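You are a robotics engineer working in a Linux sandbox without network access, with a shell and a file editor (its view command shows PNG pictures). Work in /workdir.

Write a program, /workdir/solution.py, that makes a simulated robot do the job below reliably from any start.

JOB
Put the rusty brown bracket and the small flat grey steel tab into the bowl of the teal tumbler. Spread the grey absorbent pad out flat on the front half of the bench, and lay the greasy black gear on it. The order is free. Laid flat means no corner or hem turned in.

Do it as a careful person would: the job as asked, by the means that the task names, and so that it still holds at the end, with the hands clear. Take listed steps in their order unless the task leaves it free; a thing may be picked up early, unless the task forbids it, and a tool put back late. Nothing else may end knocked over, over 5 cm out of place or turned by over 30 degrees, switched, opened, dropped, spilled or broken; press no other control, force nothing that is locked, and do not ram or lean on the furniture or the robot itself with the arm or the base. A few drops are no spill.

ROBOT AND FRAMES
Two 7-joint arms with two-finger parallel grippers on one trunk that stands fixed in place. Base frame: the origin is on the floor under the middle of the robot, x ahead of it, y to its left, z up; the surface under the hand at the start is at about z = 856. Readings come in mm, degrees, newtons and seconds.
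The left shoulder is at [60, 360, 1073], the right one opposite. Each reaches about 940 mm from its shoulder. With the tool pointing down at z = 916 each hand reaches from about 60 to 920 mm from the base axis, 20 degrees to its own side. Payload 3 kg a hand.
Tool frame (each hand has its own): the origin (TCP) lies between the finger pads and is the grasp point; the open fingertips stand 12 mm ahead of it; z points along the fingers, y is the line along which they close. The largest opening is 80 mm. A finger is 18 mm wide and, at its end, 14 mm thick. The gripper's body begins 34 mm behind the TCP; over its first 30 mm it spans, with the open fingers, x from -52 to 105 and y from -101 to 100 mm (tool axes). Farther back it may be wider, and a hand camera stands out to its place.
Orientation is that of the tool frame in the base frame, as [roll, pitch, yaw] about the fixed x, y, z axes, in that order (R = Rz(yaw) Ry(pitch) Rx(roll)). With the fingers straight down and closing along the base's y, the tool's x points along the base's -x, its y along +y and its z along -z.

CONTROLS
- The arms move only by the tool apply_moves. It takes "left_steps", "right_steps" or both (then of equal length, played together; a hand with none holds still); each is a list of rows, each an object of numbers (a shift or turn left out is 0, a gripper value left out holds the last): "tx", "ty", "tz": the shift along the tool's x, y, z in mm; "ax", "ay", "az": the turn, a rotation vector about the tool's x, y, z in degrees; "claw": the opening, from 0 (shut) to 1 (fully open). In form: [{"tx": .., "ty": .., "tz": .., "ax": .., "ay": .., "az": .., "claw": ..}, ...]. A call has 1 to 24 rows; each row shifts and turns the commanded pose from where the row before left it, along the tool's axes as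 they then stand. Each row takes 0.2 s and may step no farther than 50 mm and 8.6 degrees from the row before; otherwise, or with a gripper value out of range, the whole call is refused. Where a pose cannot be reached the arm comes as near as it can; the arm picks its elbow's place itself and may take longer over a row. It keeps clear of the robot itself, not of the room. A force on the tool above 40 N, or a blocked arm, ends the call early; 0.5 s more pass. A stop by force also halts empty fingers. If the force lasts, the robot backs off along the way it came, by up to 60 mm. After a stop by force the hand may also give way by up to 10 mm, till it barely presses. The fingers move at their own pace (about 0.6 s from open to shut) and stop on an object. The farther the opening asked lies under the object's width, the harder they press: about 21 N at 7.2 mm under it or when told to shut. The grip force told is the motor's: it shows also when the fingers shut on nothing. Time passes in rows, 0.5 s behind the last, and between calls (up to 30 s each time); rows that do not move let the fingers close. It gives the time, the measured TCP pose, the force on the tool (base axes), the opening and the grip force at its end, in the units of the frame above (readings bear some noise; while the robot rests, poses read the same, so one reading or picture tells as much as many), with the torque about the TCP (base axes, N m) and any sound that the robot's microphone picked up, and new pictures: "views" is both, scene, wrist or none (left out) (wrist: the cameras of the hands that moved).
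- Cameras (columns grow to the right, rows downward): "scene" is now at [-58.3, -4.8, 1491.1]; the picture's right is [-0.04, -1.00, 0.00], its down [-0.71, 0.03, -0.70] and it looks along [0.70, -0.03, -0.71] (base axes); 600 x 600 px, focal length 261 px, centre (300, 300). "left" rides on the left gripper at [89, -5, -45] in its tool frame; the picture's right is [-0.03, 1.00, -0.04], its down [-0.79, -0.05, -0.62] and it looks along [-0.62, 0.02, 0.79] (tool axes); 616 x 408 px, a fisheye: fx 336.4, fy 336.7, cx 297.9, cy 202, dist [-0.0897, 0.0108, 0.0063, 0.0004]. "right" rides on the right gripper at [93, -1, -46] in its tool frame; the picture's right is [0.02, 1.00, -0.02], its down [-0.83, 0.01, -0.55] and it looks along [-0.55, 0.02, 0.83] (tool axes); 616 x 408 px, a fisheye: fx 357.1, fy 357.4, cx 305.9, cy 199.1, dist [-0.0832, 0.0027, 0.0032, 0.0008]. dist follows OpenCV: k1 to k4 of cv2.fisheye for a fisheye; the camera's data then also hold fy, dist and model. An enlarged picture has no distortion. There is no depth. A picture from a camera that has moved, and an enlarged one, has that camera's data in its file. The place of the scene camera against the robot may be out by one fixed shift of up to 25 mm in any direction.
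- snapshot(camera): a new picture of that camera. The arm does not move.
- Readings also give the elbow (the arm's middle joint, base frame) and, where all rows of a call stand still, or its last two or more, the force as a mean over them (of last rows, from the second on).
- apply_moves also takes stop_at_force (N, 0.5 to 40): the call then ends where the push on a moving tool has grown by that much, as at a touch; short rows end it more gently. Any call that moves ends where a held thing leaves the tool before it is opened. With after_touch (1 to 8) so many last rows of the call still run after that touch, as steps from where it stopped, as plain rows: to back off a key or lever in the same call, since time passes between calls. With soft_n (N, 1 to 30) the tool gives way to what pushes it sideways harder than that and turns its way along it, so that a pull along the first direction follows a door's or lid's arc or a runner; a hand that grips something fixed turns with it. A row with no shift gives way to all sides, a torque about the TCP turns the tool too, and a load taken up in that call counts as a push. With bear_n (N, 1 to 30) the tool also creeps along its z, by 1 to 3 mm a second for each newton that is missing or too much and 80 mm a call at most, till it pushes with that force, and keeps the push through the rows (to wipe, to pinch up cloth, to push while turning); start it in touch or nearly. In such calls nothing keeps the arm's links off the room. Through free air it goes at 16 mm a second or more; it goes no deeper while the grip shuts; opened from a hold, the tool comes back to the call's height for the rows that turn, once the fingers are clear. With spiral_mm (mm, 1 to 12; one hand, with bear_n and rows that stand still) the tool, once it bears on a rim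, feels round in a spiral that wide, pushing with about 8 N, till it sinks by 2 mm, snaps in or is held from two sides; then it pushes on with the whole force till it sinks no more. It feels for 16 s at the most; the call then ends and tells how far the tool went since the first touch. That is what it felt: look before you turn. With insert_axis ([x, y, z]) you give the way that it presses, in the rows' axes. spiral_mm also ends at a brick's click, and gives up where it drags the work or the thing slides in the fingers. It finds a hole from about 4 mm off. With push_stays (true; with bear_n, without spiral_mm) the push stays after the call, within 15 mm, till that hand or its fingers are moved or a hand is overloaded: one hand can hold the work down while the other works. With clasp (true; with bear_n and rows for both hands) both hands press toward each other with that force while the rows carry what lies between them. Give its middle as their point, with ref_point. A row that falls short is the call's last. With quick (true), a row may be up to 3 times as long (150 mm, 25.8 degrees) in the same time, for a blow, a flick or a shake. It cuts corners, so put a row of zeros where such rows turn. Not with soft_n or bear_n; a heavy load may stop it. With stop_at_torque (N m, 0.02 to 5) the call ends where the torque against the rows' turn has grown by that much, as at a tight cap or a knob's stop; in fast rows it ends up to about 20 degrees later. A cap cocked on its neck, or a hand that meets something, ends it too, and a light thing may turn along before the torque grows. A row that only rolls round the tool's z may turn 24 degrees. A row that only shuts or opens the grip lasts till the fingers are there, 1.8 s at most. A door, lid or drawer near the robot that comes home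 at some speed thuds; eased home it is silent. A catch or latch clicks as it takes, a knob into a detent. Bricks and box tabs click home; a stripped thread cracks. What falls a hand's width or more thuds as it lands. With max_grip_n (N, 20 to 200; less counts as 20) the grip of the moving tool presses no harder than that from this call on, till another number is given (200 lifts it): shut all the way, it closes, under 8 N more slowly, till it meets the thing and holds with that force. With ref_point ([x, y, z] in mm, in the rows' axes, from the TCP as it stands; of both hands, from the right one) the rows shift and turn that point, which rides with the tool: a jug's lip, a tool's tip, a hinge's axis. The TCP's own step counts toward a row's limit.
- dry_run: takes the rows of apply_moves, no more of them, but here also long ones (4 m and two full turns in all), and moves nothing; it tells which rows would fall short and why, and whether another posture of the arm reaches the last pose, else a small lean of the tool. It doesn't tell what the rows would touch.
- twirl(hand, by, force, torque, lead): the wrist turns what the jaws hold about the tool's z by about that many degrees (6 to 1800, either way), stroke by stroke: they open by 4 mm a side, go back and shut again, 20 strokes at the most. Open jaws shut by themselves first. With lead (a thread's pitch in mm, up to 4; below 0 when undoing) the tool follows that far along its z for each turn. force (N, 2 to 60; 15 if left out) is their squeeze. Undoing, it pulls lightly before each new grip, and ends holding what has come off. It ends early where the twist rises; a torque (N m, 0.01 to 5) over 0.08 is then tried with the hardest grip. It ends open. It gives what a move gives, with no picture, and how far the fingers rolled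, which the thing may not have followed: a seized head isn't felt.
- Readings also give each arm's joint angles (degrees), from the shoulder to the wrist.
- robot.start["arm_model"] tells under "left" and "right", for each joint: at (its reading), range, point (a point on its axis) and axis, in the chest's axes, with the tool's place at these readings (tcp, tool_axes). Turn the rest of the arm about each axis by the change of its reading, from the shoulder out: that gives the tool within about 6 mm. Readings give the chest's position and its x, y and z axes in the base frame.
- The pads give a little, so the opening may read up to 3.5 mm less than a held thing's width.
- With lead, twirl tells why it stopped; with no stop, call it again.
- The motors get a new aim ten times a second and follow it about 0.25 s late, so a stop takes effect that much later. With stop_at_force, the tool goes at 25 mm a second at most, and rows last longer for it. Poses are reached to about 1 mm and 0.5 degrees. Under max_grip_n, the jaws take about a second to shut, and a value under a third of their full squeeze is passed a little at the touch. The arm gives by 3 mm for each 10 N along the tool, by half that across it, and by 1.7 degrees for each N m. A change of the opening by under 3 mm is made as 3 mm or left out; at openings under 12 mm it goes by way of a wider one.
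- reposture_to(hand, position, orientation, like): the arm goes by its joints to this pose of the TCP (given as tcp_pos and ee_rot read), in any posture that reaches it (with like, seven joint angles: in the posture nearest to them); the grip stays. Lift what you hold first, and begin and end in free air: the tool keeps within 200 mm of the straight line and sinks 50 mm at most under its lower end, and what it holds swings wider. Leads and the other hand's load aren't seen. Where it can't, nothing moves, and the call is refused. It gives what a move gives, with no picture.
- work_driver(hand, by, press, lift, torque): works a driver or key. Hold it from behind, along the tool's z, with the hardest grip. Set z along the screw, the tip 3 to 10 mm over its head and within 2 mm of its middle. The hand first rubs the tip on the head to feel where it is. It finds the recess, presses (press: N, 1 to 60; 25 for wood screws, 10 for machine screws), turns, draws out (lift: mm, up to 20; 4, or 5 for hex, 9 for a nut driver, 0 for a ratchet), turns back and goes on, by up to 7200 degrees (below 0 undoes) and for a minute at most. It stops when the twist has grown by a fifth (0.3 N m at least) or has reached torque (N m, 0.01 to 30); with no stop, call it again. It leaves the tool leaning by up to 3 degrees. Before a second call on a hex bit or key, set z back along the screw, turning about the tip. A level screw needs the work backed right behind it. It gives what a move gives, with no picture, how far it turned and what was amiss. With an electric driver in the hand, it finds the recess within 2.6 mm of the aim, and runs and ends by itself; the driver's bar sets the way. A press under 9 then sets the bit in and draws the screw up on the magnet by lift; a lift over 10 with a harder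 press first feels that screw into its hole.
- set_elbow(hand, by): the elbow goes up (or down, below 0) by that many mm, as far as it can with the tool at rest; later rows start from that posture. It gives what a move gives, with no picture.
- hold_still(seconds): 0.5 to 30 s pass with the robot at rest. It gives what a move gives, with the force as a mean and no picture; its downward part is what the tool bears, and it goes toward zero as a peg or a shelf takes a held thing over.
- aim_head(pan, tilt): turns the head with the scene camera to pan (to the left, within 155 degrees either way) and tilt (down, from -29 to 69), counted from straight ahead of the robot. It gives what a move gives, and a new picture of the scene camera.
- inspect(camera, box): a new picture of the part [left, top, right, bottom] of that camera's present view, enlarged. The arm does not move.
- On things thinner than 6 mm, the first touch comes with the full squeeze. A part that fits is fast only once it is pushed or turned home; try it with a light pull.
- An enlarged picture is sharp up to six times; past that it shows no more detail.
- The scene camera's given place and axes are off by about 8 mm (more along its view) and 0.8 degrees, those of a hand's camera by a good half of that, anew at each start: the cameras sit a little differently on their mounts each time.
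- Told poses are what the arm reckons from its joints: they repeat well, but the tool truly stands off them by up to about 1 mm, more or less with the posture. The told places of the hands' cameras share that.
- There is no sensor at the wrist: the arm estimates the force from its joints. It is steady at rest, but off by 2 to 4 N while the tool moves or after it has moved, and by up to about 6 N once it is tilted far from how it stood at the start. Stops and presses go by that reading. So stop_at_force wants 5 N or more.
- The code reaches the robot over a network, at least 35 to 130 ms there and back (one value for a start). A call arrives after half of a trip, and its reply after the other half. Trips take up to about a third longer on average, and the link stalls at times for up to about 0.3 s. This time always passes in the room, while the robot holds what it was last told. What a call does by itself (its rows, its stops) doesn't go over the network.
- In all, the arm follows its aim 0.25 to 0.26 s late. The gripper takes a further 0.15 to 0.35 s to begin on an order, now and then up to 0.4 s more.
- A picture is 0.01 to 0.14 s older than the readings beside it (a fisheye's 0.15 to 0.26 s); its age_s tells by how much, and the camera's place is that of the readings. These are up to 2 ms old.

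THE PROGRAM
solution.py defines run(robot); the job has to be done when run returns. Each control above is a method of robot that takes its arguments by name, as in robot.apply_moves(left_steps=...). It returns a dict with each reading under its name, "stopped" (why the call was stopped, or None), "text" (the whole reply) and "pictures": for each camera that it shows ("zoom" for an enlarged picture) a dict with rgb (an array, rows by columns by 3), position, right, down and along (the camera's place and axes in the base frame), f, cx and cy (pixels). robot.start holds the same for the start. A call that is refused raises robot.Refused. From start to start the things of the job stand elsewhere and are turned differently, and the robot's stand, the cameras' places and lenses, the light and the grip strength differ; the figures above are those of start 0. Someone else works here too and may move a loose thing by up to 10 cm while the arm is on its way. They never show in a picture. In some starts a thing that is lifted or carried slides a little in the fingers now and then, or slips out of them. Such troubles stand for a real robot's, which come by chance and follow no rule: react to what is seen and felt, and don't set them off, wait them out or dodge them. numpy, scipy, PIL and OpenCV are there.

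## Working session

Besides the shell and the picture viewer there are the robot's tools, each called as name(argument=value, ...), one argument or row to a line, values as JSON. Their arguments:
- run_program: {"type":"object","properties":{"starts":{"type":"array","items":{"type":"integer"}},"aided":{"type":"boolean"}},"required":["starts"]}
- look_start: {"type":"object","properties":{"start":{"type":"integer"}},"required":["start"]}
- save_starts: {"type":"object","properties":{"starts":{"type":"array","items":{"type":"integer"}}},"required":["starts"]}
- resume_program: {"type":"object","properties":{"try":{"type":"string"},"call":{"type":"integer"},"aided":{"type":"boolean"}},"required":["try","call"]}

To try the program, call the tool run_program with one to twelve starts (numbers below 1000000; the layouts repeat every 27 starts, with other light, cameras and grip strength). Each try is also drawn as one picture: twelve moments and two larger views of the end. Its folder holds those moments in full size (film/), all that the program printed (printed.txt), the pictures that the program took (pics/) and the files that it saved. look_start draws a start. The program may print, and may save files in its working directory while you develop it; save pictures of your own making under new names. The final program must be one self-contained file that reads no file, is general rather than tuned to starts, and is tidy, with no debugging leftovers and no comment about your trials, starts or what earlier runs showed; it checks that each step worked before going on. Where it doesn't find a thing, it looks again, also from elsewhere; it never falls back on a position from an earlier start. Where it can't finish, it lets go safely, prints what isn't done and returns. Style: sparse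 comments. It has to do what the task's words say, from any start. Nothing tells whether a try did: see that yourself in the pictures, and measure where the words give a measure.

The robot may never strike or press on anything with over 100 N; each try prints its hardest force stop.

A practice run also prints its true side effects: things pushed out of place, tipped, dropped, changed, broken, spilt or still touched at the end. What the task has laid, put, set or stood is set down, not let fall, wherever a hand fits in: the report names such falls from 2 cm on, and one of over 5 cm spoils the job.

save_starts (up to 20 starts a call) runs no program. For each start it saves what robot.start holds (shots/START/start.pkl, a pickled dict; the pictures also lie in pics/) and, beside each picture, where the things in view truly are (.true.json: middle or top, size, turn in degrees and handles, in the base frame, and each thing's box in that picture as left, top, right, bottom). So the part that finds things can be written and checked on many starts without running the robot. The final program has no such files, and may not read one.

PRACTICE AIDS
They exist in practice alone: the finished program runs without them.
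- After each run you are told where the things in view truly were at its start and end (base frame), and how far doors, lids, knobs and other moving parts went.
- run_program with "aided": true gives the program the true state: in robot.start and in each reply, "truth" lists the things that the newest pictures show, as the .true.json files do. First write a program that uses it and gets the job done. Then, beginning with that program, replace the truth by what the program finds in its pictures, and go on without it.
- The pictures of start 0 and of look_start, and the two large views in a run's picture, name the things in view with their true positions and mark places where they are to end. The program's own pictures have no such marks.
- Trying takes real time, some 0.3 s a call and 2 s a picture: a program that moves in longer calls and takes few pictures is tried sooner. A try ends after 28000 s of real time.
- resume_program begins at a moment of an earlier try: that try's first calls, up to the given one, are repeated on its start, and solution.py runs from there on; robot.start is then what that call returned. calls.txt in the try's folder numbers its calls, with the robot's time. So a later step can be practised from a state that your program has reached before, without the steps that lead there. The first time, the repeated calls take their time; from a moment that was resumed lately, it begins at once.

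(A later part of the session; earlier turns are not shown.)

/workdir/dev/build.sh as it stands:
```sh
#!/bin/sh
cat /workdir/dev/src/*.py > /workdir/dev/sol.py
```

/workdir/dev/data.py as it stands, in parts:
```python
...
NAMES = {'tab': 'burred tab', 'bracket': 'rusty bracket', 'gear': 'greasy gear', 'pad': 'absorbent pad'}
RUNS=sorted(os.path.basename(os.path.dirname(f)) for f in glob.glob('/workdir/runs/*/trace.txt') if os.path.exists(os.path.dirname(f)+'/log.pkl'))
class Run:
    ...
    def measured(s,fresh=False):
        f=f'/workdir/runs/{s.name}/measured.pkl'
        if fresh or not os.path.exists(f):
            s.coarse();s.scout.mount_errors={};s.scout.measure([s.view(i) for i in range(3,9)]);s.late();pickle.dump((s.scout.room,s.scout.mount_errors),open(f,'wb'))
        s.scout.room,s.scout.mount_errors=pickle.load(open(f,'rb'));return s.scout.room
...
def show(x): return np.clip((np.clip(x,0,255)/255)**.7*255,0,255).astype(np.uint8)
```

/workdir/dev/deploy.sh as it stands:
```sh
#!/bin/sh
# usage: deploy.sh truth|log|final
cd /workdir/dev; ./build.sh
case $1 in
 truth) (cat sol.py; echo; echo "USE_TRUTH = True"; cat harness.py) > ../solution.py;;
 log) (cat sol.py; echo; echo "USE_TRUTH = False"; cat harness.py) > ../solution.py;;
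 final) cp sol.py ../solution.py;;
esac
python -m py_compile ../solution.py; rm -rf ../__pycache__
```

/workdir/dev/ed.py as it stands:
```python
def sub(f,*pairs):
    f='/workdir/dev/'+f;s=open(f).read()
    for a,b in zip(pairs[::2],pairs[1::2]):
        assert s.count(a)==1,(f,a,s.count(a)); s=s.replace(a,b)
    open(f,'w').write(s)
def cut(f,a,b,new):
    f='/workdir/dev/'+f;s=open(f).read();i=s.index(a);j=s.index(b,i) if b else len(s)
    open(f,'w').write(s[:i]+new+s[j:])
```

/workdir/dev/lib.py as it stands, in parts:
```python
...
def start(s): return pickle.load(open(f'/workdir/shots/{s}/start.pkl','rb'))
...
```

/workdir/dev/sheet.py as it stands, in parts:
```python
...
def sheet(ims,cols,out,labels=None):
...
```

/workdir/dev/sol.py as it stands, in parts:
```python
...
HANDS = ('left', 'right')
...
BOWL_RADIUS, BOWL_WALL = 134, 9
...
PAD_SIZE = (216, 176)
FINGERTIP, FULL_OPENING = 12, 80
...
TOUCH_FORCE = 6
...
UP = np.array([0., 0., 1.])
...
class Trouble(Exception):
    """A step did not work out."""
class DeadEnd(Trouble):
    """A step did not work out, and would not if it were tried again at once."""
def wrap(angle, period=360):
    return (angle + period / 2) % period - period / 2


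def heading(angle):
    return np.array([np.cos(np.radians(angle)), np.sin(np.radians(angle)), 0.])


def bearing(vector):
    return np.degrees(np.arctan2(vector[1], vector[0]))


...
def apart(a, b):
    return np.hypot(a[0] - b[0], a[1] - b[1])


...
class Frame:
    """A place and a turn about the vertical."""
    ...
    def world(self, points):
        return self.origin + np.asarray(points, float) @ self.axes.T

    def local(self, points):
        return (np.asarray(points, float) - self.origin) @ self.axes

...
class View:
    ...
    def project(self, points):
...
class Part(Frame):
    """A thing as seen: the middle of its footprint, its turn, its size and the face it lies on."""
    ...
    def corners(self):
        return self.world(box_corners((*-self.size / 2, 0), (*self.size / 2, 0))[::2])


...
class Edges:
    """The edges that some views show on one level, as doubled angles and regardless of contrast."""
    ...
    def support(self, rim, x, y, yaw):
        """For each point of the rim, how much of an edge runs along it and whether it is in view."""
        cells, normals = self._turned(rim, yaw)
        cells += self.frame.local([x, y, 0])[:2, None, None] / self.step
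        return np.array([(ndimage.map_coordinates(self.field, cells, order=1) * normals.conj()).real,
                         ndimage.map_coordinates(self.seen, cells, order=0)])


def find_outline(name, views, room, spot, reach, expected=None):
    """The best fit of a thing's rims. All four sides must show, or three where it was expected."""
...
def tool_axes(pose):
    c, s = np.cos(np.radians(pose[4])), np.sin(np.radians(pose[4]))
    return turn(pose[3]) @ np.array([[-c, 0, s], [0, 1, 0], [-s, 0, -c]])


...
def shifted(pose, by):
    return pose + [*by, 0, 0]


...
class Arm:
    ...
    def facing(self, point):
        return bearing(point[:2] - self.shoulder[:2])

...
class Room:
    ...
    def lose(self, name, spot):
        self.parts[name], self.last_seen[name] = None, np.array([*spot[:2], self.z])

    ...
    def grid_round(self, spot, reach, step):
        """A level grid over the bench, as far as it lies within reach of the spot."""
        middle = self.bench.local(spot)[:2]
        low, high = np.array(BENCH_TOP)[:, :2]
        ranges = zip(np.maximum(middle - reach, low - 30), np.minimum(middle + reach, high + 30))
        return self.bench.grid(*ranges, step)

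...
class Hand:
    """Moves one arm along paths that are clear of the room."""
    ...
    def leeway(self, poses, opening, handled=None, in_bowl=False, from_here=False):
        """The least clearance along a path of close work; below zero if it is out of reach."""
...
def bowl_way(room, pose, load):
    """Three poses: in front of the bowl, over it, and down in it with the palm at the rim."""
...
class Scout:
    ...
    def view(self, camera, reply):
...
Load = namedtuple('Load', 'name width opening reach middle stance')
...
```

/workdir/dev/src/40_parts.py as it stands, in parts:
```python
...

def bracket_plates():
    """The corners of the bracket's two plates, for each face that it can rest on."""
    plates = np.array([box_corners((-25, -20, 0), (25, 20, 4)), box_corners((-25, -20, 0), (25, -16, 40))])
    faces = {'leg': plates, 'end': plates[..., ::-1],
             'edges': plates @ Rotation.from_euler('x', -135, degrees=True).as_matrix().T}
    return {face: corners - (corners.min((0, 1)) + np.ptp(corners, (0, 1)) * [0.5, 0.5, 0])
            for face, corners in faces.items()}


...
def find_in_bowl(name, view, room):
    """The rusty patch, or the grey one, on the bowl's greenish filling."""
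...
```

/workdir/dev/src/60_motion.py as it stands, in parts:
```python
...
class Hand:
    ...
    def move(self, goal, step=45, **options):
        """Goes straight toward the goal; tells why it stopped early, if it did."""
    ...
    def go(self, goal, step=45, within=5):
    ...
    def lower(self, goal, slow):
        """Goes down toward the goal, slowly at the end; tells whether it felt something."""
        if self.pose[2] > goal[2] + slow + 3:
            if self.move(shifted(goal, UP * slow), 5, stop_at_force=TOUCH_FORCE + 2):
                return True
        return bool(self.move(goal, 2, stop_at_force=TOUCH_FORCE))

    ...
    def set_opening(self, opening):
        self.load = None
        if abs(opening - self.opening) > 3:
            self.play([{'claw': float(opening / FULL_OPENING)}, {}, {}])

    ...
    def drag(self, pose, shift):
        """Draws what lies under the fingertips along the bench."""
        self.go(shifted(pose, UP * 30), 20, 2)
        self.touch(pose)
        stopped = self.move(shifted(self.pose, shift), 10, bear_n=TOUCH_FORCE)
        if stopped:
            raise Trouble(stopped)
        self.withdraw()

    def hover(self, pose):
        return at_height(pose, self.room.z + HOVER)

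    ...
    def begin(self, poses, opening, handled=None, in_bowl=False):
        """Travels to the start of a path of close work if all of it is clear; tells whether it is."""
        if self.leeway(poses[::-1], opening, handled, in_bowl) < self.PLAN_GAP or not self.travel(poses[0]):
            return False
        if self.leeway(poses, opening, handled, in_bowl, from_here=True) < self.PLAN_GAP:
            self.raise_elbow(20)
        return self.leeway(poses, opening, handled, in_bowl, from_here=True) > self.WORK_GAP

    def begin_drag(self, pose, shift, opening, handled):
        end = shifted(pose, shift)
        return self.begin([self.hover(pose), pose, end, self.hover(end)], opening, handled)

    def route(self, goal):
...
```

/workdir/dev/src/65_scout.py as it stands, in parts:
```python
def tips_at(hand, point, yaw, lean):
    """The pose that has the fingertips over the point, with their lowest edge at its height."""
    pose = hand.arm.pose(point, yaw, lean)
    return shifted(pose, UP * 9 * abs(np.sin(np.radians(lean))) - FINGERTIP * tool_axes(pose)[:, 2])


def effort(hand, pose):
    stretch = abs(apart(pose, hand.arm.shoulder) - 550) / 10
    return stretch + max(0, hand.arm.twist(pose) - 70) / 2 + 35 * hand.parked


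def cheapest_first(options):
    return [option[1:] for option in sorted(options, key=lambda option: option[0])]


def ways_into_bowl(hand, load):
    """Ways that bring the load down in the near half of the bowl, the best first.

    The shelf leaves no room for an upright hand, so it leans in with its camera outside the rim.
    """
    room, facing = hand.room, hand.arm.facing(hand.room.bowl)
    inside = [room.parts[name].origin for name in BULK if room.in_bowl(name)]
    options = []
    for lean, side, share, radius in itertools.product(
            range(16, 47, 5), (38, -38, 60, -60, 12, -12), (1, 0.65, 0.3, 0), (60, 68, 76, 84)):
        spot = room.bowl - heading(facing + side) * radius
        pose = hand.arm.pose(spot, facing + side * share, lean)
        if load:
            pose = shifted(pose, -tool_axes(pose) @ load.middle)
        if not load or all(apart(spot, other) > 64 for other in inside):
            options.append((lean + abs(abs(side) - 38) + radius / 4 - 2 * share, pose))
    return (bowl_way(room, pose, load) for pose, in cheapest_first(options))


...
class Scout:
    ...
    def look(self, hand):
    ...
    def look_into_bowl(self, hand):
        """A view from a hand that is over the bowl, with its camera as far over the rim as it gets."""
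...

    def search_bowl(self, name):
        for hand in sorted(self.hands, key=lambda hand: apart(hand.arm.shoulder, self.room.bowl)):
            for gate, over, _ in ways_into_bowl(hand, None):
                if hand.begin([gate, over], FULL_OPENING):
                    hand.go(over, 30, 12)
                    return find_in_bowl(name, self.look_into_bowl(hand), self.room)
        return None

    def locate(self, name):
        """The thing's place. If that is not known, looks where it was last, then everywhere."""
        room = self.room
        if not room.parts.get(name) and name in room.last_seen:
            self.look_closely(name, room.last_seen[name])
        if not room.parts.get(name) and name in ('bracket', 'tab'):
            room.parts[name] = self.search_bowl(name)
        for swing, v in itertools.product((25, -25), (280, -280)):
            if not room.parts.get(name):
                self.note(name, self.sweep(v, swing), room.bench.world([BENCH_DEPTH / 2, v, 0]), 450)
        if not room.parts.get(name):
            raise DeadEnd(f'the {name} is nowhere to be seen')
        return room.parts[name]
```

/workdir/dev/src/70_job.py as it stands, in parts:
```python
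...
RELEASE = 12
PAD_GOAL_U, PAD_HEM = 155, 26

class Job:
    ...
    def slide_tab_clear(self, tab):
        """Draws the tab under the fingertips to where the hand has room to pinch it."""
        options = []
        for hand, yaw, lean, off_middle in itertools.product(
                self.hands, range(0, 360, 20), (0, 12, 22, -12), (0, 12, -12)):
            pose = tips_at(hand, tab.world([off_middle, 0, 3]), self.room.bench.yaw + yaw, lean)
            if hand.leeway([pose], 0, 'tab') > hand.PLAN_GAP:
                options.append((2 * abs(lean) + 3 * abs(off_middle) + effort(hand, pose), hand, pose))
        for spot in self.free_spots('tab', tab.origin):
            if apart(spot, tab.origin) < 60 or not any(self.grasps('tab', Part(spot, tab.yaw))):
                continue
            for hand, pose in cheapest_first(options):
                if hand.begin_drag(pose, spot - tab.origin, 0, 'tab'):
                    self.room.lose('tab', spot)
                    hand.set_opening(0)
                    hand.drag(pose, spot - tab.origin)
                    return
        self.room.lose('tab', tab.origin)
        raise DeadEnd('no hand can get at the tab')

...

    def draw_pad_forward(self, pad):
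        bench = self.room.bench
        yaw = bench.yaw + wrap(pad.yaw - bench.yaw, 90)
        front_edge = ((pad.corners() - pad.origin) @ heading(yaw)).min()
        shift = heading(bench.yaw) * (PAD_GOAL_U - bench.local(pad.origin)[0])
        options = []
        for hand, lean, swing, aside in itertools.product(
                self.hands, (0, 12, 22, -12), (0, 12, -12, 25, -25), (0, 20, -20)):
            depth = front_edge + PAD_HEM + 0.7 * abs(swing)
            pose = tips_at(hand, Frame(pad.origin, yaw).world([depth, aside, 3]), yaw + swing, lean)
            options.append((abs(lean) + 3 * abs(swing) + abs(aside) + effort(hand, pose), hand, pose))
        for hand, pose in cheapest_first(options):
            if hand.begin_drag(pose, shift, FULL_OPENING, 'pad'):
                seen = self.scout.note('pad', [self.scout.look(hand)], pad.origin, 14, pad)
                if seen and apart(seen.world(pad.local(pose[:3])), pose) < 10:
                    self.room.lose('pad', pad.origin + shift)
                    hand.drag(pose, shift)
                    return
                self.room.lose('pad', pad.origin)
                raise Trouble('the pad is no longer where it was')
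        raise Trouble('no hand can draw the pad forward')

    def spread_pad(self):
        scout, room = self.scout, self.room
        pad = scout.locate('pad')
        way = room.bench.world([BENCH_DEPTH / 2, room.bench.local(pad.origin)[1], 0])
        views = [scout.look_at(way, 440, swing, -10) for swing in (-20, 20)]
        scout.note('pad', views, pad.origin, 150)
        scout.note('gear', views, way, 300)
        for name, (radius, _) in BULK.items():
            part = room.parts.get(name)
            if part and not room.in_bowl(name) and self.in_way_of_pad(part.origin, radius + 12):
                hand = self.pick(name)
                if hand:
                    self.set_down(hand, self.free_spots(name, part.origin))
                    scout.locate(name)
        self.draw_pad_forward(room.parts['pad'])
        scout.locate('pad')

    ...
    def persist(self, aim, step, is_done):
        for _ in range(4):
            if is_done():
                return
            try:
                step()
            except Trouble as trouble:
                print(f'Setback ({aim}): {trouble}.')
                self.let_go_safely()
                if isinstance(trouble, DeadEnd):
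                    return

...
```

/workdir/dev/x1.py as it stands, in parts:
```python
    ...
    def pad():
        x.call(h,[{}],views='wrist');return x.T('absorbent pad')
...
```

```bash
cd /workdir/dev; export PYTHONDONTWRITEBYTECODE=1 OMP_NUM_THREADS=1; cat fake.py; cat > w1.py <<'E'
from data import *
import time
R=Run('011_start8');r=R.measured();d=lib.start(8)
H=[Hand(n,None,d,r) for n in HANDS]
for h in H:
  for off in (0,15):
    mid=np.array([off,0,10.]);f=h.arm.facing(r.bowl);print(h.name,off,round(f-r.bench.yaw))
    load=Load('tab',30,54,43,mid,(12,0))
    for radius in (60,68,76,84,92):
        row=[]
        for side in (-75,-60,-38,-12,12,38,60,75):
            best=0
            for lean in range(16,62,5):
                for share in (1,.65,.3,0):
                    pose=h.arm.pose(r.bowl-heading(f+side)*radius,f+side*share,lean);pose=shifted(pose,-tool_axes(pose)@mid)
                    if h.leeway(bowl_way(r,pose,load)[::-1],42,'tab',True)>7: best=best or lean
                if best: break
            row.append(best)
        print('  ',radius,np.array(row))
E
timeout 500 python w1.py
```

```text
"""Kinematic stand-in for the robot, with truth as perception: tests planning on all layouts."""
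import lib,sys,time,copy
import sol
from sol import *
np.set_printoptions(precision=0,suppress=True,linewidth=200)
VERB=False
class Refused(Exception): pass
class Fake:
    Refused=Refused
    def __init__(s,n,jitter=None):
        s.start=d=lib.start(n);s.n=n
        import json
        T={}
        for c in ('scene','left','right'):
            for t in json.load(open(f'/workdir/shots/{n}/pics/000_{c}.true.json'))['things']: T[t['name']]=t
        T={**lib.truth(n%27),**{k:v for k,v in T.items() if 'centre' in v and k!='tumbler bowl'}}
        o,R=lib.frame(n);s.bench=B=Frame(o+R@[-160,0,0],bearing(R[:,0]));z=o[2]
        f=lambda k:np.array([*T[k]['centre'][:2],z])
        s.things={'tab':Part(f('burred tab'),T['burred tab']['yaw']),'bracket':Part(f('rusty bracket'),T['rusty bracket']['yaw'],face='leg'),'gear':Part(f('greasy gear'),0),'pad':Part(f('absorbent pad'),B.yaw-5,(216,176))}
        if jitter is not None:
            g=np.random.default_rng(jitter)
            for k in BULK:
                while 1:
                    p=s.things[k].origin+heading(g.uniform(0,360))*g.uniform(0,100);l=B.local(p)
                    if 32<l[0]<303 and abs(l[1])<520 and all(apart(p,s.things[j].origin)>62 for j in BULK if j!=k):break
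                s.things[k]=Part(p,g.uniform(0,360),face=s.things[k].face)
        j=T.get('degreaser jug');s.jug=(Frame(f('degreaser jug'),j['yaw']) if j else Frame(B.world([450,-250,0]),0),[((-85,-58,0),(85,58,275))])
        s.arms={h:Arm(d['arm_model'][h],np.array(d['chest position'])) for h in HANDS}
        s.q={h:np.array(d[h+'_joint angles']) for h in HANDS};s.w={h:80. for h in HANDS};s.t=0;s.held=None;s.calls=0;s.pics=0;s.q3=0;s.events=[]
        s.true=Room(B,B.world([470,300,0]));s.true.doubt=0;s.true.jug=s.jug;s.mingap=999
        for h in HANDS: d.update(s.read(h))
    def read(s,h):
        p,R,pts,_=s.arms[h].chain(s.q[h])
        return {h+'_gripper_force':30,h+'_elbow':pts[3].tolist(),h+'_tcp_pos':p.round(1).tolist(),h+'_ee_rot':Rotation.from_matrix(R).as_euler('xyz',degrees=True).round(1).tolist(),h+'_joint angles':s.q[h].round(1).tolist(),h+'_gripper_width':s.w[h]}
    def ik(s,h,p,R):
        A=s.arms[h];q=s.q[h]
        for _ in range(20):
            tcp,tool,pts,ax=A.chain(q);e=np.r_[(p-tcp)/1000,Rotation.from_matrix(R@tool.T).as_rotvec()]
            if abs(e).max()<1e-4:break
            J=np.hstack([np.cross(ax,tcp-pts)/1000,ax]).T;q=np.clip(q+np.degrees(J.T@np.linalg.solve(J@J.T+1e-4*np.eye(6),e)),*A.limits.T)
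        s.q[h]=q;s.q3=max(s.q3,abs(q[2]))
    def set_elbow(s,hand,by):
        A=s.arms[hand];p,R,pts,_=A.chain(s.q[hand]);s.t+=2;s.events.append('^')
        y=bearing(R[:,1])-90;q=A.posture(A.pose(p,y,bearing([-R[2,2],R[:,2]@heading(y)])))
        if q is not None: s.q[hand]=q
        return {**s.read(hand),'stopped':None}
    def apply_moves(s,left_steps=None,right_steps=None,stop_at_force=None,bear_n=None,**k):
        h='left' if left_steps else 'right';rows=left_steps or right_steps;assert 1<=len(rows)<=24
        p,R,_,_=s.arms[h].chain(s.q[h]);stopped=None;s.calls+=1;s.t+=.7;z=s.bench.origin[2]
        for r in rows:
            t=np.array([r.get(a,0) for a in('tx','ty','tz')]);w=np.array([r.get(a,0) for a in('ax','ay','az')])
            if np.linalg.norm(t)>50 or np.linalg.norm(w)>8.6: raise Refused(f'row too long {t} {w}')
            dp=R@t;p=p+dp;R=R@Rotation.from_rotvec(w,degrees=True).as_matrix();s.ik(h,p,R);s.t+=.2
            inb=apart(p,s.true.bowl)<110
            g=s.true.gap(s.arms[h].body(s.q[h],finger_balls(s.w[h])),in_bowl=inb);s.mingap=min(s.mingap,g)
            if bear_n and 'claw' not in r:
                n='tab' if s.w[h]<1 else 'pad' if s.w[h]>70 else None
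                if n: s.things[n].origin=s.things[n].origin+dp*[1,1,0]
            if 'claw' in r:
                s.w[h]=r['claw']*80
                if r['claw']==0 and p[2]<z+50:
                    n=min(BULK,key=lambda n:apart(s.things[n].origin,p));P=s.things[n]
                    s.w[h]={'tab':29,'gear':32,'bracket':4 if abs(R[:,1]@heading(P.yaw))<.7 else 50}[n];s.held=(n,(P.origin-p)@R,P.yaw-bearing(R[:,1]))
                    s.events.append(f"{h[0]}:{n}{s.w[h]}/{np.degrees(np.arccos(min(1,-R[2,2]))):.0f}")
                elif r['claw']==0: s.events.append('slide')
                elif s.held:
                    n,o,y=s.held;c=p+R@o;c[2]=z+195*inb;s.things[n]=Part(c,y+bearing(R[:,1]),face=s.things[n].face);s.held=None
                    s.events.append(f"> {np.degrees(np.arccos(min(1,-R[2,2]))):.0f}"+(str(s.bench.local(c)[:2]-[470,300]) if inb else ''))
            low=(p+R@s.held[1])[2] if s.held else p[2]+12*R[2,2]-9*abs(R[2,0])
            if stop_at_force and low<z+195*inb+1: stopped='force';break
        if VERB: print(f'{s.t:5.0f}',h,s.bench.local(p),s.q[h],s.w[h],round(g),stopped or '')
        return {**s.read(h),'stopped':stopped,'time_s':s.t}
def patch(F):
    def fw(self):
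        g=np.random.default_rng(F.n);B=F.bench
        return Room(Frame(np.r_[B.origin[:2]+g.normal(0,8,2),860],B.yaw+g.normal()),np.r_[F.true.bowl[:2]+g.normal(0,12,2),860])
    def measure(self,views):
        r=self.room;r.bench,r.bowl,r.jug,r.doubt=F.bench,F.true.bowl,F.jug,0
    def look(self,hand):
        hand.set_opening(80);F.pics+=1
        if F.pics<=6: F.events.append(hand.name[0]+str(np.r_[hand.pose[3]-F.bench.yaw,hand.pose[4]]).replace('.','').replace('  ',' '))
    def ft(name,views,room,spot,reach,expected=None):
        P=F.things[name]
        return copy.deepcopy(P) if apart(P.origin,spot)<reach and abs(P.origin[2]-spot[2])<50 else None
    Scout.find_workplace=fw;Scout.measure=measure;Scout.look=look;sol.find_thing=ft;sol.shows_in_bowl=lambda *a:np.ones(1);sol.find_in_bowl=lambda n,v,r:ft(n,v,r,r.bowl+UP*195,120);sol.colour_cast=lambda x:1
if __name__=='__main__':
    args=sys.argv[1:];jit=None
    if args and args[0][0]=='j': jit=int(args.pop(0)[1:])
    S=[int(a) for a in args] or range(27);VERB=len(S)==1
    for n in S:
        F=Fake(n,None if jit is None else jit*100+n);patch(F);t=time.time();print(n,end=' ');run(F)
        print(f'    cpu {time.time()-t:.0f} sim {F.t:.0f} calls {F.calls} pics {F.pics} q3 {F.q3:.0f} gap {F.mingap:.0f}',' '.join(F.events),flush=True)
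left 0 -28
   60 [ 0  0 36 31 31 36  0  0]
   68 [ 0  0 41 31 31 41  0  0]
   76 [ 0  0  0 26 26  0  0  0]
   84 [0 0 0 0 0 0 0 0]
   92 [0 0 0 0 0 0 0 0]
left 15 -28
   60 [ 0  0 46 36 36 46  0  0]
   68 [ 0  0 36 36 36 36  0  0]
   76 [ 0  0 41 31 31 41  0  0]
   84 [ 0  0  0 31 31  0  0  0]
   92 [ 0  0  0 26 26  0  0  0]
right 0 17
   60 [ 0  0 41 36 36 41  0  0]
   68 [ 0  0 56 36 36 56  0  0]
   76 [ 0  0  0 31 31  0  0  0]
   84 [0 0 0 0 0 0 0 0]
   92 [0 0 0 0 0 0 0 0]
right 15 17
   60 [ 0  0  0 41 41  0  0  0]
   68 [ 0  0 46 41 41 46  0  0]
   76 [ 0  0 56 36 36 56  0  0]
   84 [ 0  0  0 36 36  0  0  0]
   92 [0 0 0 0 0 0 0 0]
```

```bash
cd /workdir/dev; export PYTHONDONTWRITEBYTECODE=1 OMP_NUM_THREADS=1; cat > p1.py <<'E'
from data import *
import sol
np.set_printoptions(precision=2)
ims=[]
for n in RUNS:
    R=Run(n)
    I=[N for N in R.notes if N['name']=='pad' and len(N['views'])==1]
    if not I: continue
    r=R.measured()
    for N in I[:1]+I[1:][-1:]:
        v=R.view(N['views'][0]);e=Part(N['spot']);out=[]
        for d in [0*UP]+[heading(a)*k for a,k in ((0,40),(90,50),(180,40),(270,50),(45,70),(200,90))]:
            p=find_outline('pad',[v],r,N['spot']+d,14,e);F=[f for f in find_outline.info if apart(f[0],N['spot']+d)<20];out.append(max([f[1] for f in F],default=0))
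            if not d.any(): b=max(find_outline.info,key=lambda f:f[1]);off=apart(b[0],N['spot'])
        print(n,N['views'],round(off),np.array(out),flush=True)
        im=show(v.rgb);c=v.project(Part([*b[0][:2],r.z+4],b[0][2],PAD_SIZE).corners()[[0,1,3,2]]).astype(np.int32)
        for q in c: cv2.circle(im,tuple(map(int,q)),4,(255,0,0),1)
        ims.append(im)
lib.sheet(ims[-6:],3,'a.png',[str(i) for i in range(6)])
E
timeout 560 python p1.py
```

```text
008_start23 [17] 5 [0.2  0.15 0.26 0.2  0.   0.   0.14]
008_start3 [38] 4 [0.51 0.48 0.   0.27 0.   0.32 0.21]
008_start7 [20] 5 [0.52 0.24 0.23 0.17 0.   0.   0.  ]
010_start0 [18] 3 [0.49 0.49 0.   0.   0.24 0.   0.  ]
011_start13 [37] 5 [0.35 0.24 0.33 0.3  0.29 0.   0.  ]
011_start19 [23] 10 [0.37 0.08 0.28 0.25 0.   0.12 0.23]
011_start2 [21] 10 [0.44 0.09 0.38 0.   0.   0.   0.  ]
011_start24 [24] 3 [0.24 0.04 0.21 0.   0.   0.06 0.  ]
011_start24 [39] 7 [0.42 0.09 0.34 0.23 0.   0.06 0.  ]
011_start3 [28] 2 [0.45 0.44 0.22 0.26 0.   0.   0.  ]
011_start8 [16] 6 [0.41 0.14 0.27 0.24 0.   0.15 0.18]
```

```bash
cd /workdir/dev; export PYTHONDONTWRITEBYTECODE=1 OMP_NUM_THREADS=1; cat > p2.py <<'E'
from data import *
np.set_printoptions(precision=2)
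def hem(view,room,middle,yaw,length=176):
    edges=Edges([view],room,room.grid_round(middle,120,3)+6*UP,4)
    line=1j*np.linspace(-70,70,32)[None]
    return max(edges.support(line,*(middle+heading(yaw)*d)[:2],yaw)[0].mean() for d in (-6,0,6))
for n in RUNS:
    R=Run(n);last=None
    for N in R.notes:
        if N['name']!='pad': continue
        if len(N['views'])>1:
            if N['found']: last=Part(*N['found'])
            continue
        r=R.measured();v=R.view(N['views'][0]);yaw=r.bench.yaw+wrap(last.yaw-r.bench.yaw,90);m=last.origin-heading(yaw)*108
        print(n,N['views'],np.array([hem(v,r,m+heading(yaw)*d,yaw) for d in (0,-10,10,-20,20,-40,40,-70,70,100)]),flush=True)
E
timeout 560 python p2.py; cat > moved.py <<'E'
from data import *
for n in RUNS:
    R=Run(n);last={}
    for i,v in enumerate(R.log['views']):
        for k,m in NAMES.items():
            if m in v['truth']:
                c=np.array(v['truth'][m]['centre'])
                if k in last and last[k] is not None and np.linalg.norm(c-last[k])>4: print(n,k,'view',i,c-last[k],end='; ');last[k]=None
                elif k not in last: last[k]=c
    print()
E
python moved.py
```

```text
008_start23 [17] [ 0.58  0.61  0.13  0.09  0.09 -0.13  0.21  0.03  0.21  0.08]
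008_start3 [38] [ 0.53  0.57  0.25  0.06  0.14 -0.07  0.51  0.02  0.11  0.1 ]
008_start7 [20] [ 0.59  0.54  0.08  0.21 -0.05  0.03  0.18  0.   -0.16  0.11]
010_start0 [18] [ 0.58  0.58  0.34  0.06 -0.04 -0.02  0.17  0.    0.04  0.1 ]
011_start13 [37] [ 0.5   0.52  0.33  0.17  0.03 -0.11  0.1   0.   -0.13 -0.04]
011_start19 [23] [ 0.5   0.53  0.26  0.14 -0.08 -0.11 -0.02  0.18  0.07  0.13]
011_start2 [21] [ 0.53  0.59  0.2   0.15 -0.09  0.16 -0.12  0.    0.17  0.04]
011_start24 [24] [ 0.51  0.57  0.26  0.11 -0.09  0.21 -0.11  0.18  0.06  0.02]
011_start24 [29] [ 0.5   0.57  0.26  0.13 -0.09  0.18 -0.16  0.14  0.06  0.05]
011_start24 [34] [ 0.52  0.57  0.24  0.11 -0.1   0.2  -0.13  0.17  0.08  0.03]
011_start24 [39] [ 0.52  0.58  0.22  0.12 -0.08  0.23 -0.14  0.18  0.05  0.06]
011_start3 [28] [ 0.52  0.53  0.38 -0.01  0.13 -0.08  0.51  0.02  0.15  0.02]
011_start8 [16] [ 0.41  0.44  0.18  0.18 -0.15 -0.11 -0.11 -0.    0.09  0.06]
008_start23 bracket view 10 [ 107. -184.  195.]; 008_start23 tab view 11 [56. 27.  0.]; 008_start23 pad view 18 [-223.  174.    2.]; 008_start23 gear view 21 [65. 59.  0.]; 
008_start3 bracket view 9 [51. -5.  0.]; 008_start3 tab view 19 [-36. -61.   0.]; 008_start3 gear view 36 [ 14. -85.   0.]; 008_start3 pad view 39 [-280.  -26.    1.]; 
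008_start7 bracket view 10 [-102. -107.    0.]; 008_start7 tab view 17 [205. 152. 195.]; 
010_start0 bracket view 10 [339. 150. 195.]; 010_start0 tab view 12 [335.  -7. 195.]; 010_start0 pad view 19 [-280.  -31.    1.]; 010_start0 gear view 22 [ 32. 351.   1.]; 
010_start13 bracket view 10 [269. -16. 195.]; 010_start13 tab view 11 [-57. -34.   0.]; 
010_start19 bracket view 10 [-25. -36.   0.]; 010_start19 tab view 15 [196.  93. 195.]; 
010_start8 bracket view 10 [399.  47. 195.]; 010_start8 tab view 12 [283.  69. 195.]; 
011_start13 bracket view 10 [54.  9.  0.]; 011_start13 tab view 23 [-57. -35.   0.]; 011_start13 pad view 38 [-246.   29.  200.]; 
011_start19 bracket view 10 [224. -93. 195.]; 011_start19 tab view 12 [-15.   8.   0.]; 011_start19 pad view 24 [-279.  -21.    1.]; 011_start19 gear view 27 [ 34. 219.   1.]; 
011_start2 bracket view 10 [ 356. -245.  195.]; 011_start2 tab view 18 [399.  77. 195.]; 011_start2 pad view 22 [-243.   53.  199.]; 
011_start24 bracket view 10 [293.  43. 195.]; 011_start24 tab view 15 [-58.   0.   0.]; 011_start24 pad view 40 [-281.   18.    1.]; 011_start24 gear view 43 [ 62. 474.   1.]; 
011_start3 bracket view 10 [ 19. -27.   0.]; 011_start3 tab view 14 [-34. -63.   0.]; 011_start3 gear view 26 [ 11. -84.   0.]; 011_start3 pad view 29 [-279.  -24.    1.]; 
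011_start8 bracket view 10 [172. -62.   0.]; 011_start8 pad view 17 [-251.   -1.  198.]; 
```

```bash
cd /workdir/dev; export PYTHONDONTWRITEBYTECODE=1 OMP_NUM_THREADS=1
python - <<'E'
from ed import *
sub('src/40_parts.py',"def bracket_plates():",'''def hem_shows(view, room, hem):
    """Whether an edge runs through this frame's origin, along its y."""
    edges = Edges([view], room, room.grid_round(hem.origin, 120, 3) + 6 * UP, 4)
    line = 1j * np.linspace(-70, 70, 32)[None]
    return any(edges.support(line, *hem.world([off, 0, 0])[:2], hem.yaw)[0].mean() > 0.3 for off in (-9, -3, 3))


def bracket_plates():''')
sub('src/60_motion.py',"""            if self.move(shifted(goal, UP * slow), 5, stop_at_force=TOUCH_FORCE + 2):
                return True
""","""            self.move(shifted(goal, UP * slow), 5, stop_at_force=TOUCH_FORCE + 2)
""",
'''        """Draws what lies under the fingertips along the bench."""
''','''        """Draws what lies under the shut fingertips along the bench."""
        self.set_opening(0)
''',
"""    def begin_drag(self, pose, shift, opening, handled):
        end = shifted(pose, shift)
        return self.begin([self.hover(pose), pose, end, self.hover(end)], opening, handled)
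""","""    def begin_drag(self, pose, shift, handled):
        end = shifted(pose, shift)
        return self.begin([self.hover(pose), pose, end, self.hover(end)], 0, handled)
""")
sub('src/65_scout.py',"range(16, 47, 5), (38, -38, 60, -60, 12, -12), (1, 0.65, 0.3, 0), (60, 68, 76, 84)):",
"range(16, 57, 5), (38, -38, 25, -25, 55, -55, 10, -10), (1, 0.65, 0.3, 0), (60, 68, 76, 84)):",
"""        if not load or all(apart(spot, other) > 64 for other in inside):
            options.append((lean + abs(abs(side) - 38) + radius / 4 - 2 * share, pose))
""","""        crowding = sum(max(0, 64 - apart(spot, other)) for other in inside) if load else 0
        options.append((lean + abs(abs(side) - 38) + radius / 4 - 2 * share + 4 * crowding, pose))
""")
cut('src/65_scout.py',"    def search_bowl","    def locate",'''    def search_bowl(self, name):
        """Looks into the bowl from several sides, since the rim hides a strip from each."""
        tried = []
        for hand in sorted(self.hands, key=lambda hand: hand.parked):
            for gate, over, _ in ways_into_bowl(hand, None):
                if all(abs(wrap(over[3] - yaw)) > 30 for yaw in tried) and hand.begin([gate, over], FULL_OPENING):
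                    tried.append(over[3])
                    hand.go(over, 30, 12)
                    part = find_in_bowl(name, self.look_into_bowl(hand), self.room)
                    if part:
                        return part
        return None

''')
sub('src/65_scout.py',"        if not room.parts.get(name) and name in room.last_seen:\n","        if not room.parts.get(name) and apart(room.last_seen.get(name, room.bowl), room.bowl) > BOWL_RADIUS:\n")
sub('src/70_job.py',"""                if hand.begin_drag(pose, spot - tab.origin, 0, 'tab'):
                    self.room.lose('tab', spot)
                    hand.set_opening(0)
""","""                if hand.begin_drag(pose, spot - tab.origin, 'tab'):
                    self.room.lose('tab', spot)
""","PAD_GOAL_U, PAD_HEM = 155, 26","PAD_GOAL_U, PAD_HEM = 155, 7","        for _ in range(4):\n            if is_done():","        for _ in range(7):\n            if is_done():")
cut('src/70_job.py',"    def draw_pad_forward","    def spread_pad",'''    def draw_pad_forward(self, pad):
        """Draws the pad by its leading hem, so that it trails out flat."""
        room, bench = self.room, self.room.bench
        shift = heading(bench.yaw) * (PAD_GOAL_U - bench.local(pad.origin)[0])
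        inward = bearing(-shift) + wrap(pad.yaw - bench.yaw, 90)
        hem = Frame(pad.origin + heading(inward) * ((pad.corners() - pad.origin) @ heading(inward)).min(), inward)
        options = []
        for hand, lean, swing, aside in itertools.product(
                self.hands, (0, 12, 22, -12), range(-60, 61, 15), (0, 20, -20)):
            pose = tips_at(hand, hem.world([PAD_HEM, aside, 2]), bench.yaw + swing, lean)
            options.append((2 * abs(lean) + abs(swing) / 2 + 2 * abs(aside) + effort(hand, pose), hand, pose))
        for hand, pose in cheapest_first(options):
            if hand.begin_drag(pose, shift, 'pad'):
                break
        else:
            room.lose('pad', pad.origin)
            raise DeadEnd('no hand can draw the pad forward')
        if not hem_shows(self.scout.look(hand), room, hem):
            room.lose('pad', pad.origin)
            raise Trouble('the pad is no longer where it was')
        room.lose('pad', pad.origin + shift)
        hand.drag(pose, shift)
        for _ in range(3):
            if hem_shows(self.scout.look(hand), room, Frame(hem.origin + shift, inward)):
                break
            hand.set_opening(0)  # working the jaws sheds a pad that has caught on a finger

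''')
sub('fake.py',"n='tab' if s.w[h]<1 else 'pad' if s.w[h]>70 else None","n='tab' if apart(s.things['tab'].origin,p)<40 and s.things['tab'].origin[2]<z+50 else 'pad'",
"sol.shows_in_bowl=","sol.hem_shows=lambda *a:True;sol.shows_in_bowl=")
E
./build.sh; (timeout 550 python fake.py j1 $(seq 0 13) > /tmp/f1.txt 2>&1 & timeout 550 python fake.py j1 $(seq 14 26) > /tmp/f2.txt 2>&1; wait); cat /tmp/f1.txt /tmp/f2.txt | sed 's/[lr]\[[^]]*\] //g' | cut -c1-220
```

```text
0 The job is done.
    cpu 1 sim 156 calls 70 pics 19 q3 28 gap 9 l:bracket4/0 > 16[-48. -24.] l:tab29/0 > 16[-49.  58.] slide r:gear32/0 > 0
1 The job is done.
    cpu 1 sim 155 calls 69 pics 19 q3 46 gap 11 l:bracket4/0 > 16[-51.  16.] l:tab29/0 > 16[-43. -71.] slide l:gear32/0 > 0
2 The job is done.
    cpu 2 sim 157 calls 70 pics 19 q3 30 gap 11 l:bracket4/0 > 31[-30.  49.] l:tab29/0 > 36[-69. -29.] ^ slide r:gear32/0 > 0
3 The job is done.
    cpu 2 sim 187 calls 86 pics 22 q3 28 gap 10 l:bracket4/0 > 16[-50. -21.] l:tab29/0 > 16[-48.  68.] r:gear32/0 > 0 slide r:gear32/0 > 0
4 The job is done.
    cpu 2 sim 184 calls 81 pics 21 q3 155 gap 6 ^ ^ l:bracket4/12 > 16[-56.  17.] slide l:tab29/0 > 16[-43. -72.] slide l:gear32/0 > 0
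5 The job is done.
    cpu 2 sim 163 calls 70 pics 19 q3 48 gap 9 ^ l:bracket4/0 > 16[-50.  20.] l:tab29/0 > 16[-49. -68.] slide l:gear32/0 > 0 ^
6 The job is done.
    cpu 1 sim 156 calls 69 pics 19 q3 27 gap 12 ^ l:bracket4/0 > 16[-50.  19.] l:tab29/0 > 16[-47. -69.] slide l:gear32/0 > 0
7 The job is done.
    cpu 2 sim 156 calls 71 pics 19 q3 20 gap 7 l:bracket4/0 > 16[-53.  -9.] l:tab29/0 > 21[-33.  77.] slide r:gear32/0 > 0
8 The job is done.
    cpu 3 sim 145 calls 68 pics 19 q3 26 gap 10 r:bracket4/0 > 41[-41.  23.] r:tab29/0 > 46[-38. -55.] slide r:gear32/0 > 0
9 The job is done.
    cpu 2 sim 182 calls 83 pics 22 q3 51 gap 9 l:bracket4/0 > 16[-31. -44.] l:tab29/0 > 16[-70.  28.] l:gear32/0 > 0 slide l:gear32/0 > 0
10 The job is done.
    cpu 1 sim 160 calls 71 pics 19 q3 29 gap 8 l:bracket4/0 > 16[-49. -21.] l:tab29/0 > 16[-46.  60.] slide r:gear32/0 > 0
11 The job is done.
    cpu 1 sim 159 calls 70 pics 19 q3 99 gap 9 l:bracket4/0 > 16[-29. -45.] l:tab29/0 > 16[-71.  25.] slide l:gear32/0 ^ > 0
12 The job is done.
    cpu 2 sim 155 calls 69 pics 19 q3 24 gap 13 l:bracket4/0 > 16[-34.  41.] l:tab29/0 > 16[-68. -33.] slide r:gear32/0 > 0
13 The job is done.
    cpu 2 sim 150 calls 68 pics 19 q3 31 gap 11 ^ r:bracket4/0 > 31[-44.  22.] r:tab29/0 > 36[-38. -56.] slide r:gear32/0 > 0
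14 The job is done.
    cpu 2 sim 156 calls 70 pics 19 q3 42 gap 11 ^ l:bracket4/0 > 16[-33. -42.] l:tab29/0 > 16[-76.  34.] slide l:gear32/0 > 0
15 The job is done.
    cpu 1 sim 152 calls 68 pics 19 q3 80 gap 9 ^ l:bracket4/0 > 16[-31. -44.] l:tab29/0 > 16[-71.  27.] slide l:gear32/0 > 0 ^
16 The job is done.
    cpu 3 sim 170 calls 78 pics 21 q3 36 gap 9 ^ r:bracket4/0 > 26[-47.  17.] slide r:tab29/0 > 26[-43. -71.] slide r:gear32/0 > 0
17 The job is done.
    cpu 1 sim 158 calls 71 pics 19 q3 44 gap 10 l:bracket4/0 > 16[-50. -20.] l:tab29/0 > 16[-50.  67.] slide r:gear32/0 > 0
18 The job is done.
    cpu 2 sim 178 calls 79 pics 21 q3 54 gap 6 l:bracket4/0 > 16[-32. -43.] slide l:tab29/0 > 16[-70.  29.] slide l:gear32/0 > 0 ^
19 The job is done.
    cpu 3 sim 163 calls 79 pics 21 q3 38 gap 7 r:bracket50/12 > 36[-28. -42.] slide r:tab29/0 > 26[-79.  28.] slide r:gear32/0 > 0
20 The job is done.
    cpu 1 sim 158 calls 69 pics 19 q3 54 gap 8 l:bracket4/0 > 16[-32. -43.] l:tab29/0 > 16[-69.  30.] slide l:gear32/0 > 0
21 The job is done.
    cpu 1 sim 153 calls 68 pics 19 q3 74 gap 7 l:bracket4/0 > 16[-50.  20.] l:tab29/0 > 16[-49. -68.] slide l:gear32/0 > 0 ^
22 The job is done.
    cpu 1 sim 156 calls 70 pics 19 q3 24 gap 12 l:bracket4/0 > 16[-48. -25.] l:tab29/0 > 16[-50.  57.] slide r:gear32/0 > 0
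23 The job is done.
    cpu 5 sim 183 calls 80 pics 21 q3 140 gap 8 ^ ^ r:bracket4/0 > 16[-48.  24.] slide ^ r:tab29/0 > 16[-50. -57.] slide r:gear32/0 > 0 ^
24 The job is done.
    cpu 4 sim 180 calls 82 pics 21 q3 41 gap 9 l:bracket4/0 > 26[-34.  58.] slide r:tab29/0 > 36[-27. -62.] slide r:gear32/0 > 0
25 The job is done.
    cpu 1 sim 157 calls 70 pics 19 q3 25 gap 10 l:bracket4/0 > 16[-49. -23.] l:tab29/0 > 16[-47.  59.] slide r:gear32/0 > 0
26 The job is done.
    cpu 1 sim 165 calls 72 pics 19 q3 48 gap 9 ^ l:bracket50/0 > 16[-32. -43.] l:tab29/0 > 16[-70.  28.] slide l:gear32/0 > 0
```

```bash
cd /workdir/dev; ./deploy.sh log
```

```text
(no output)
```

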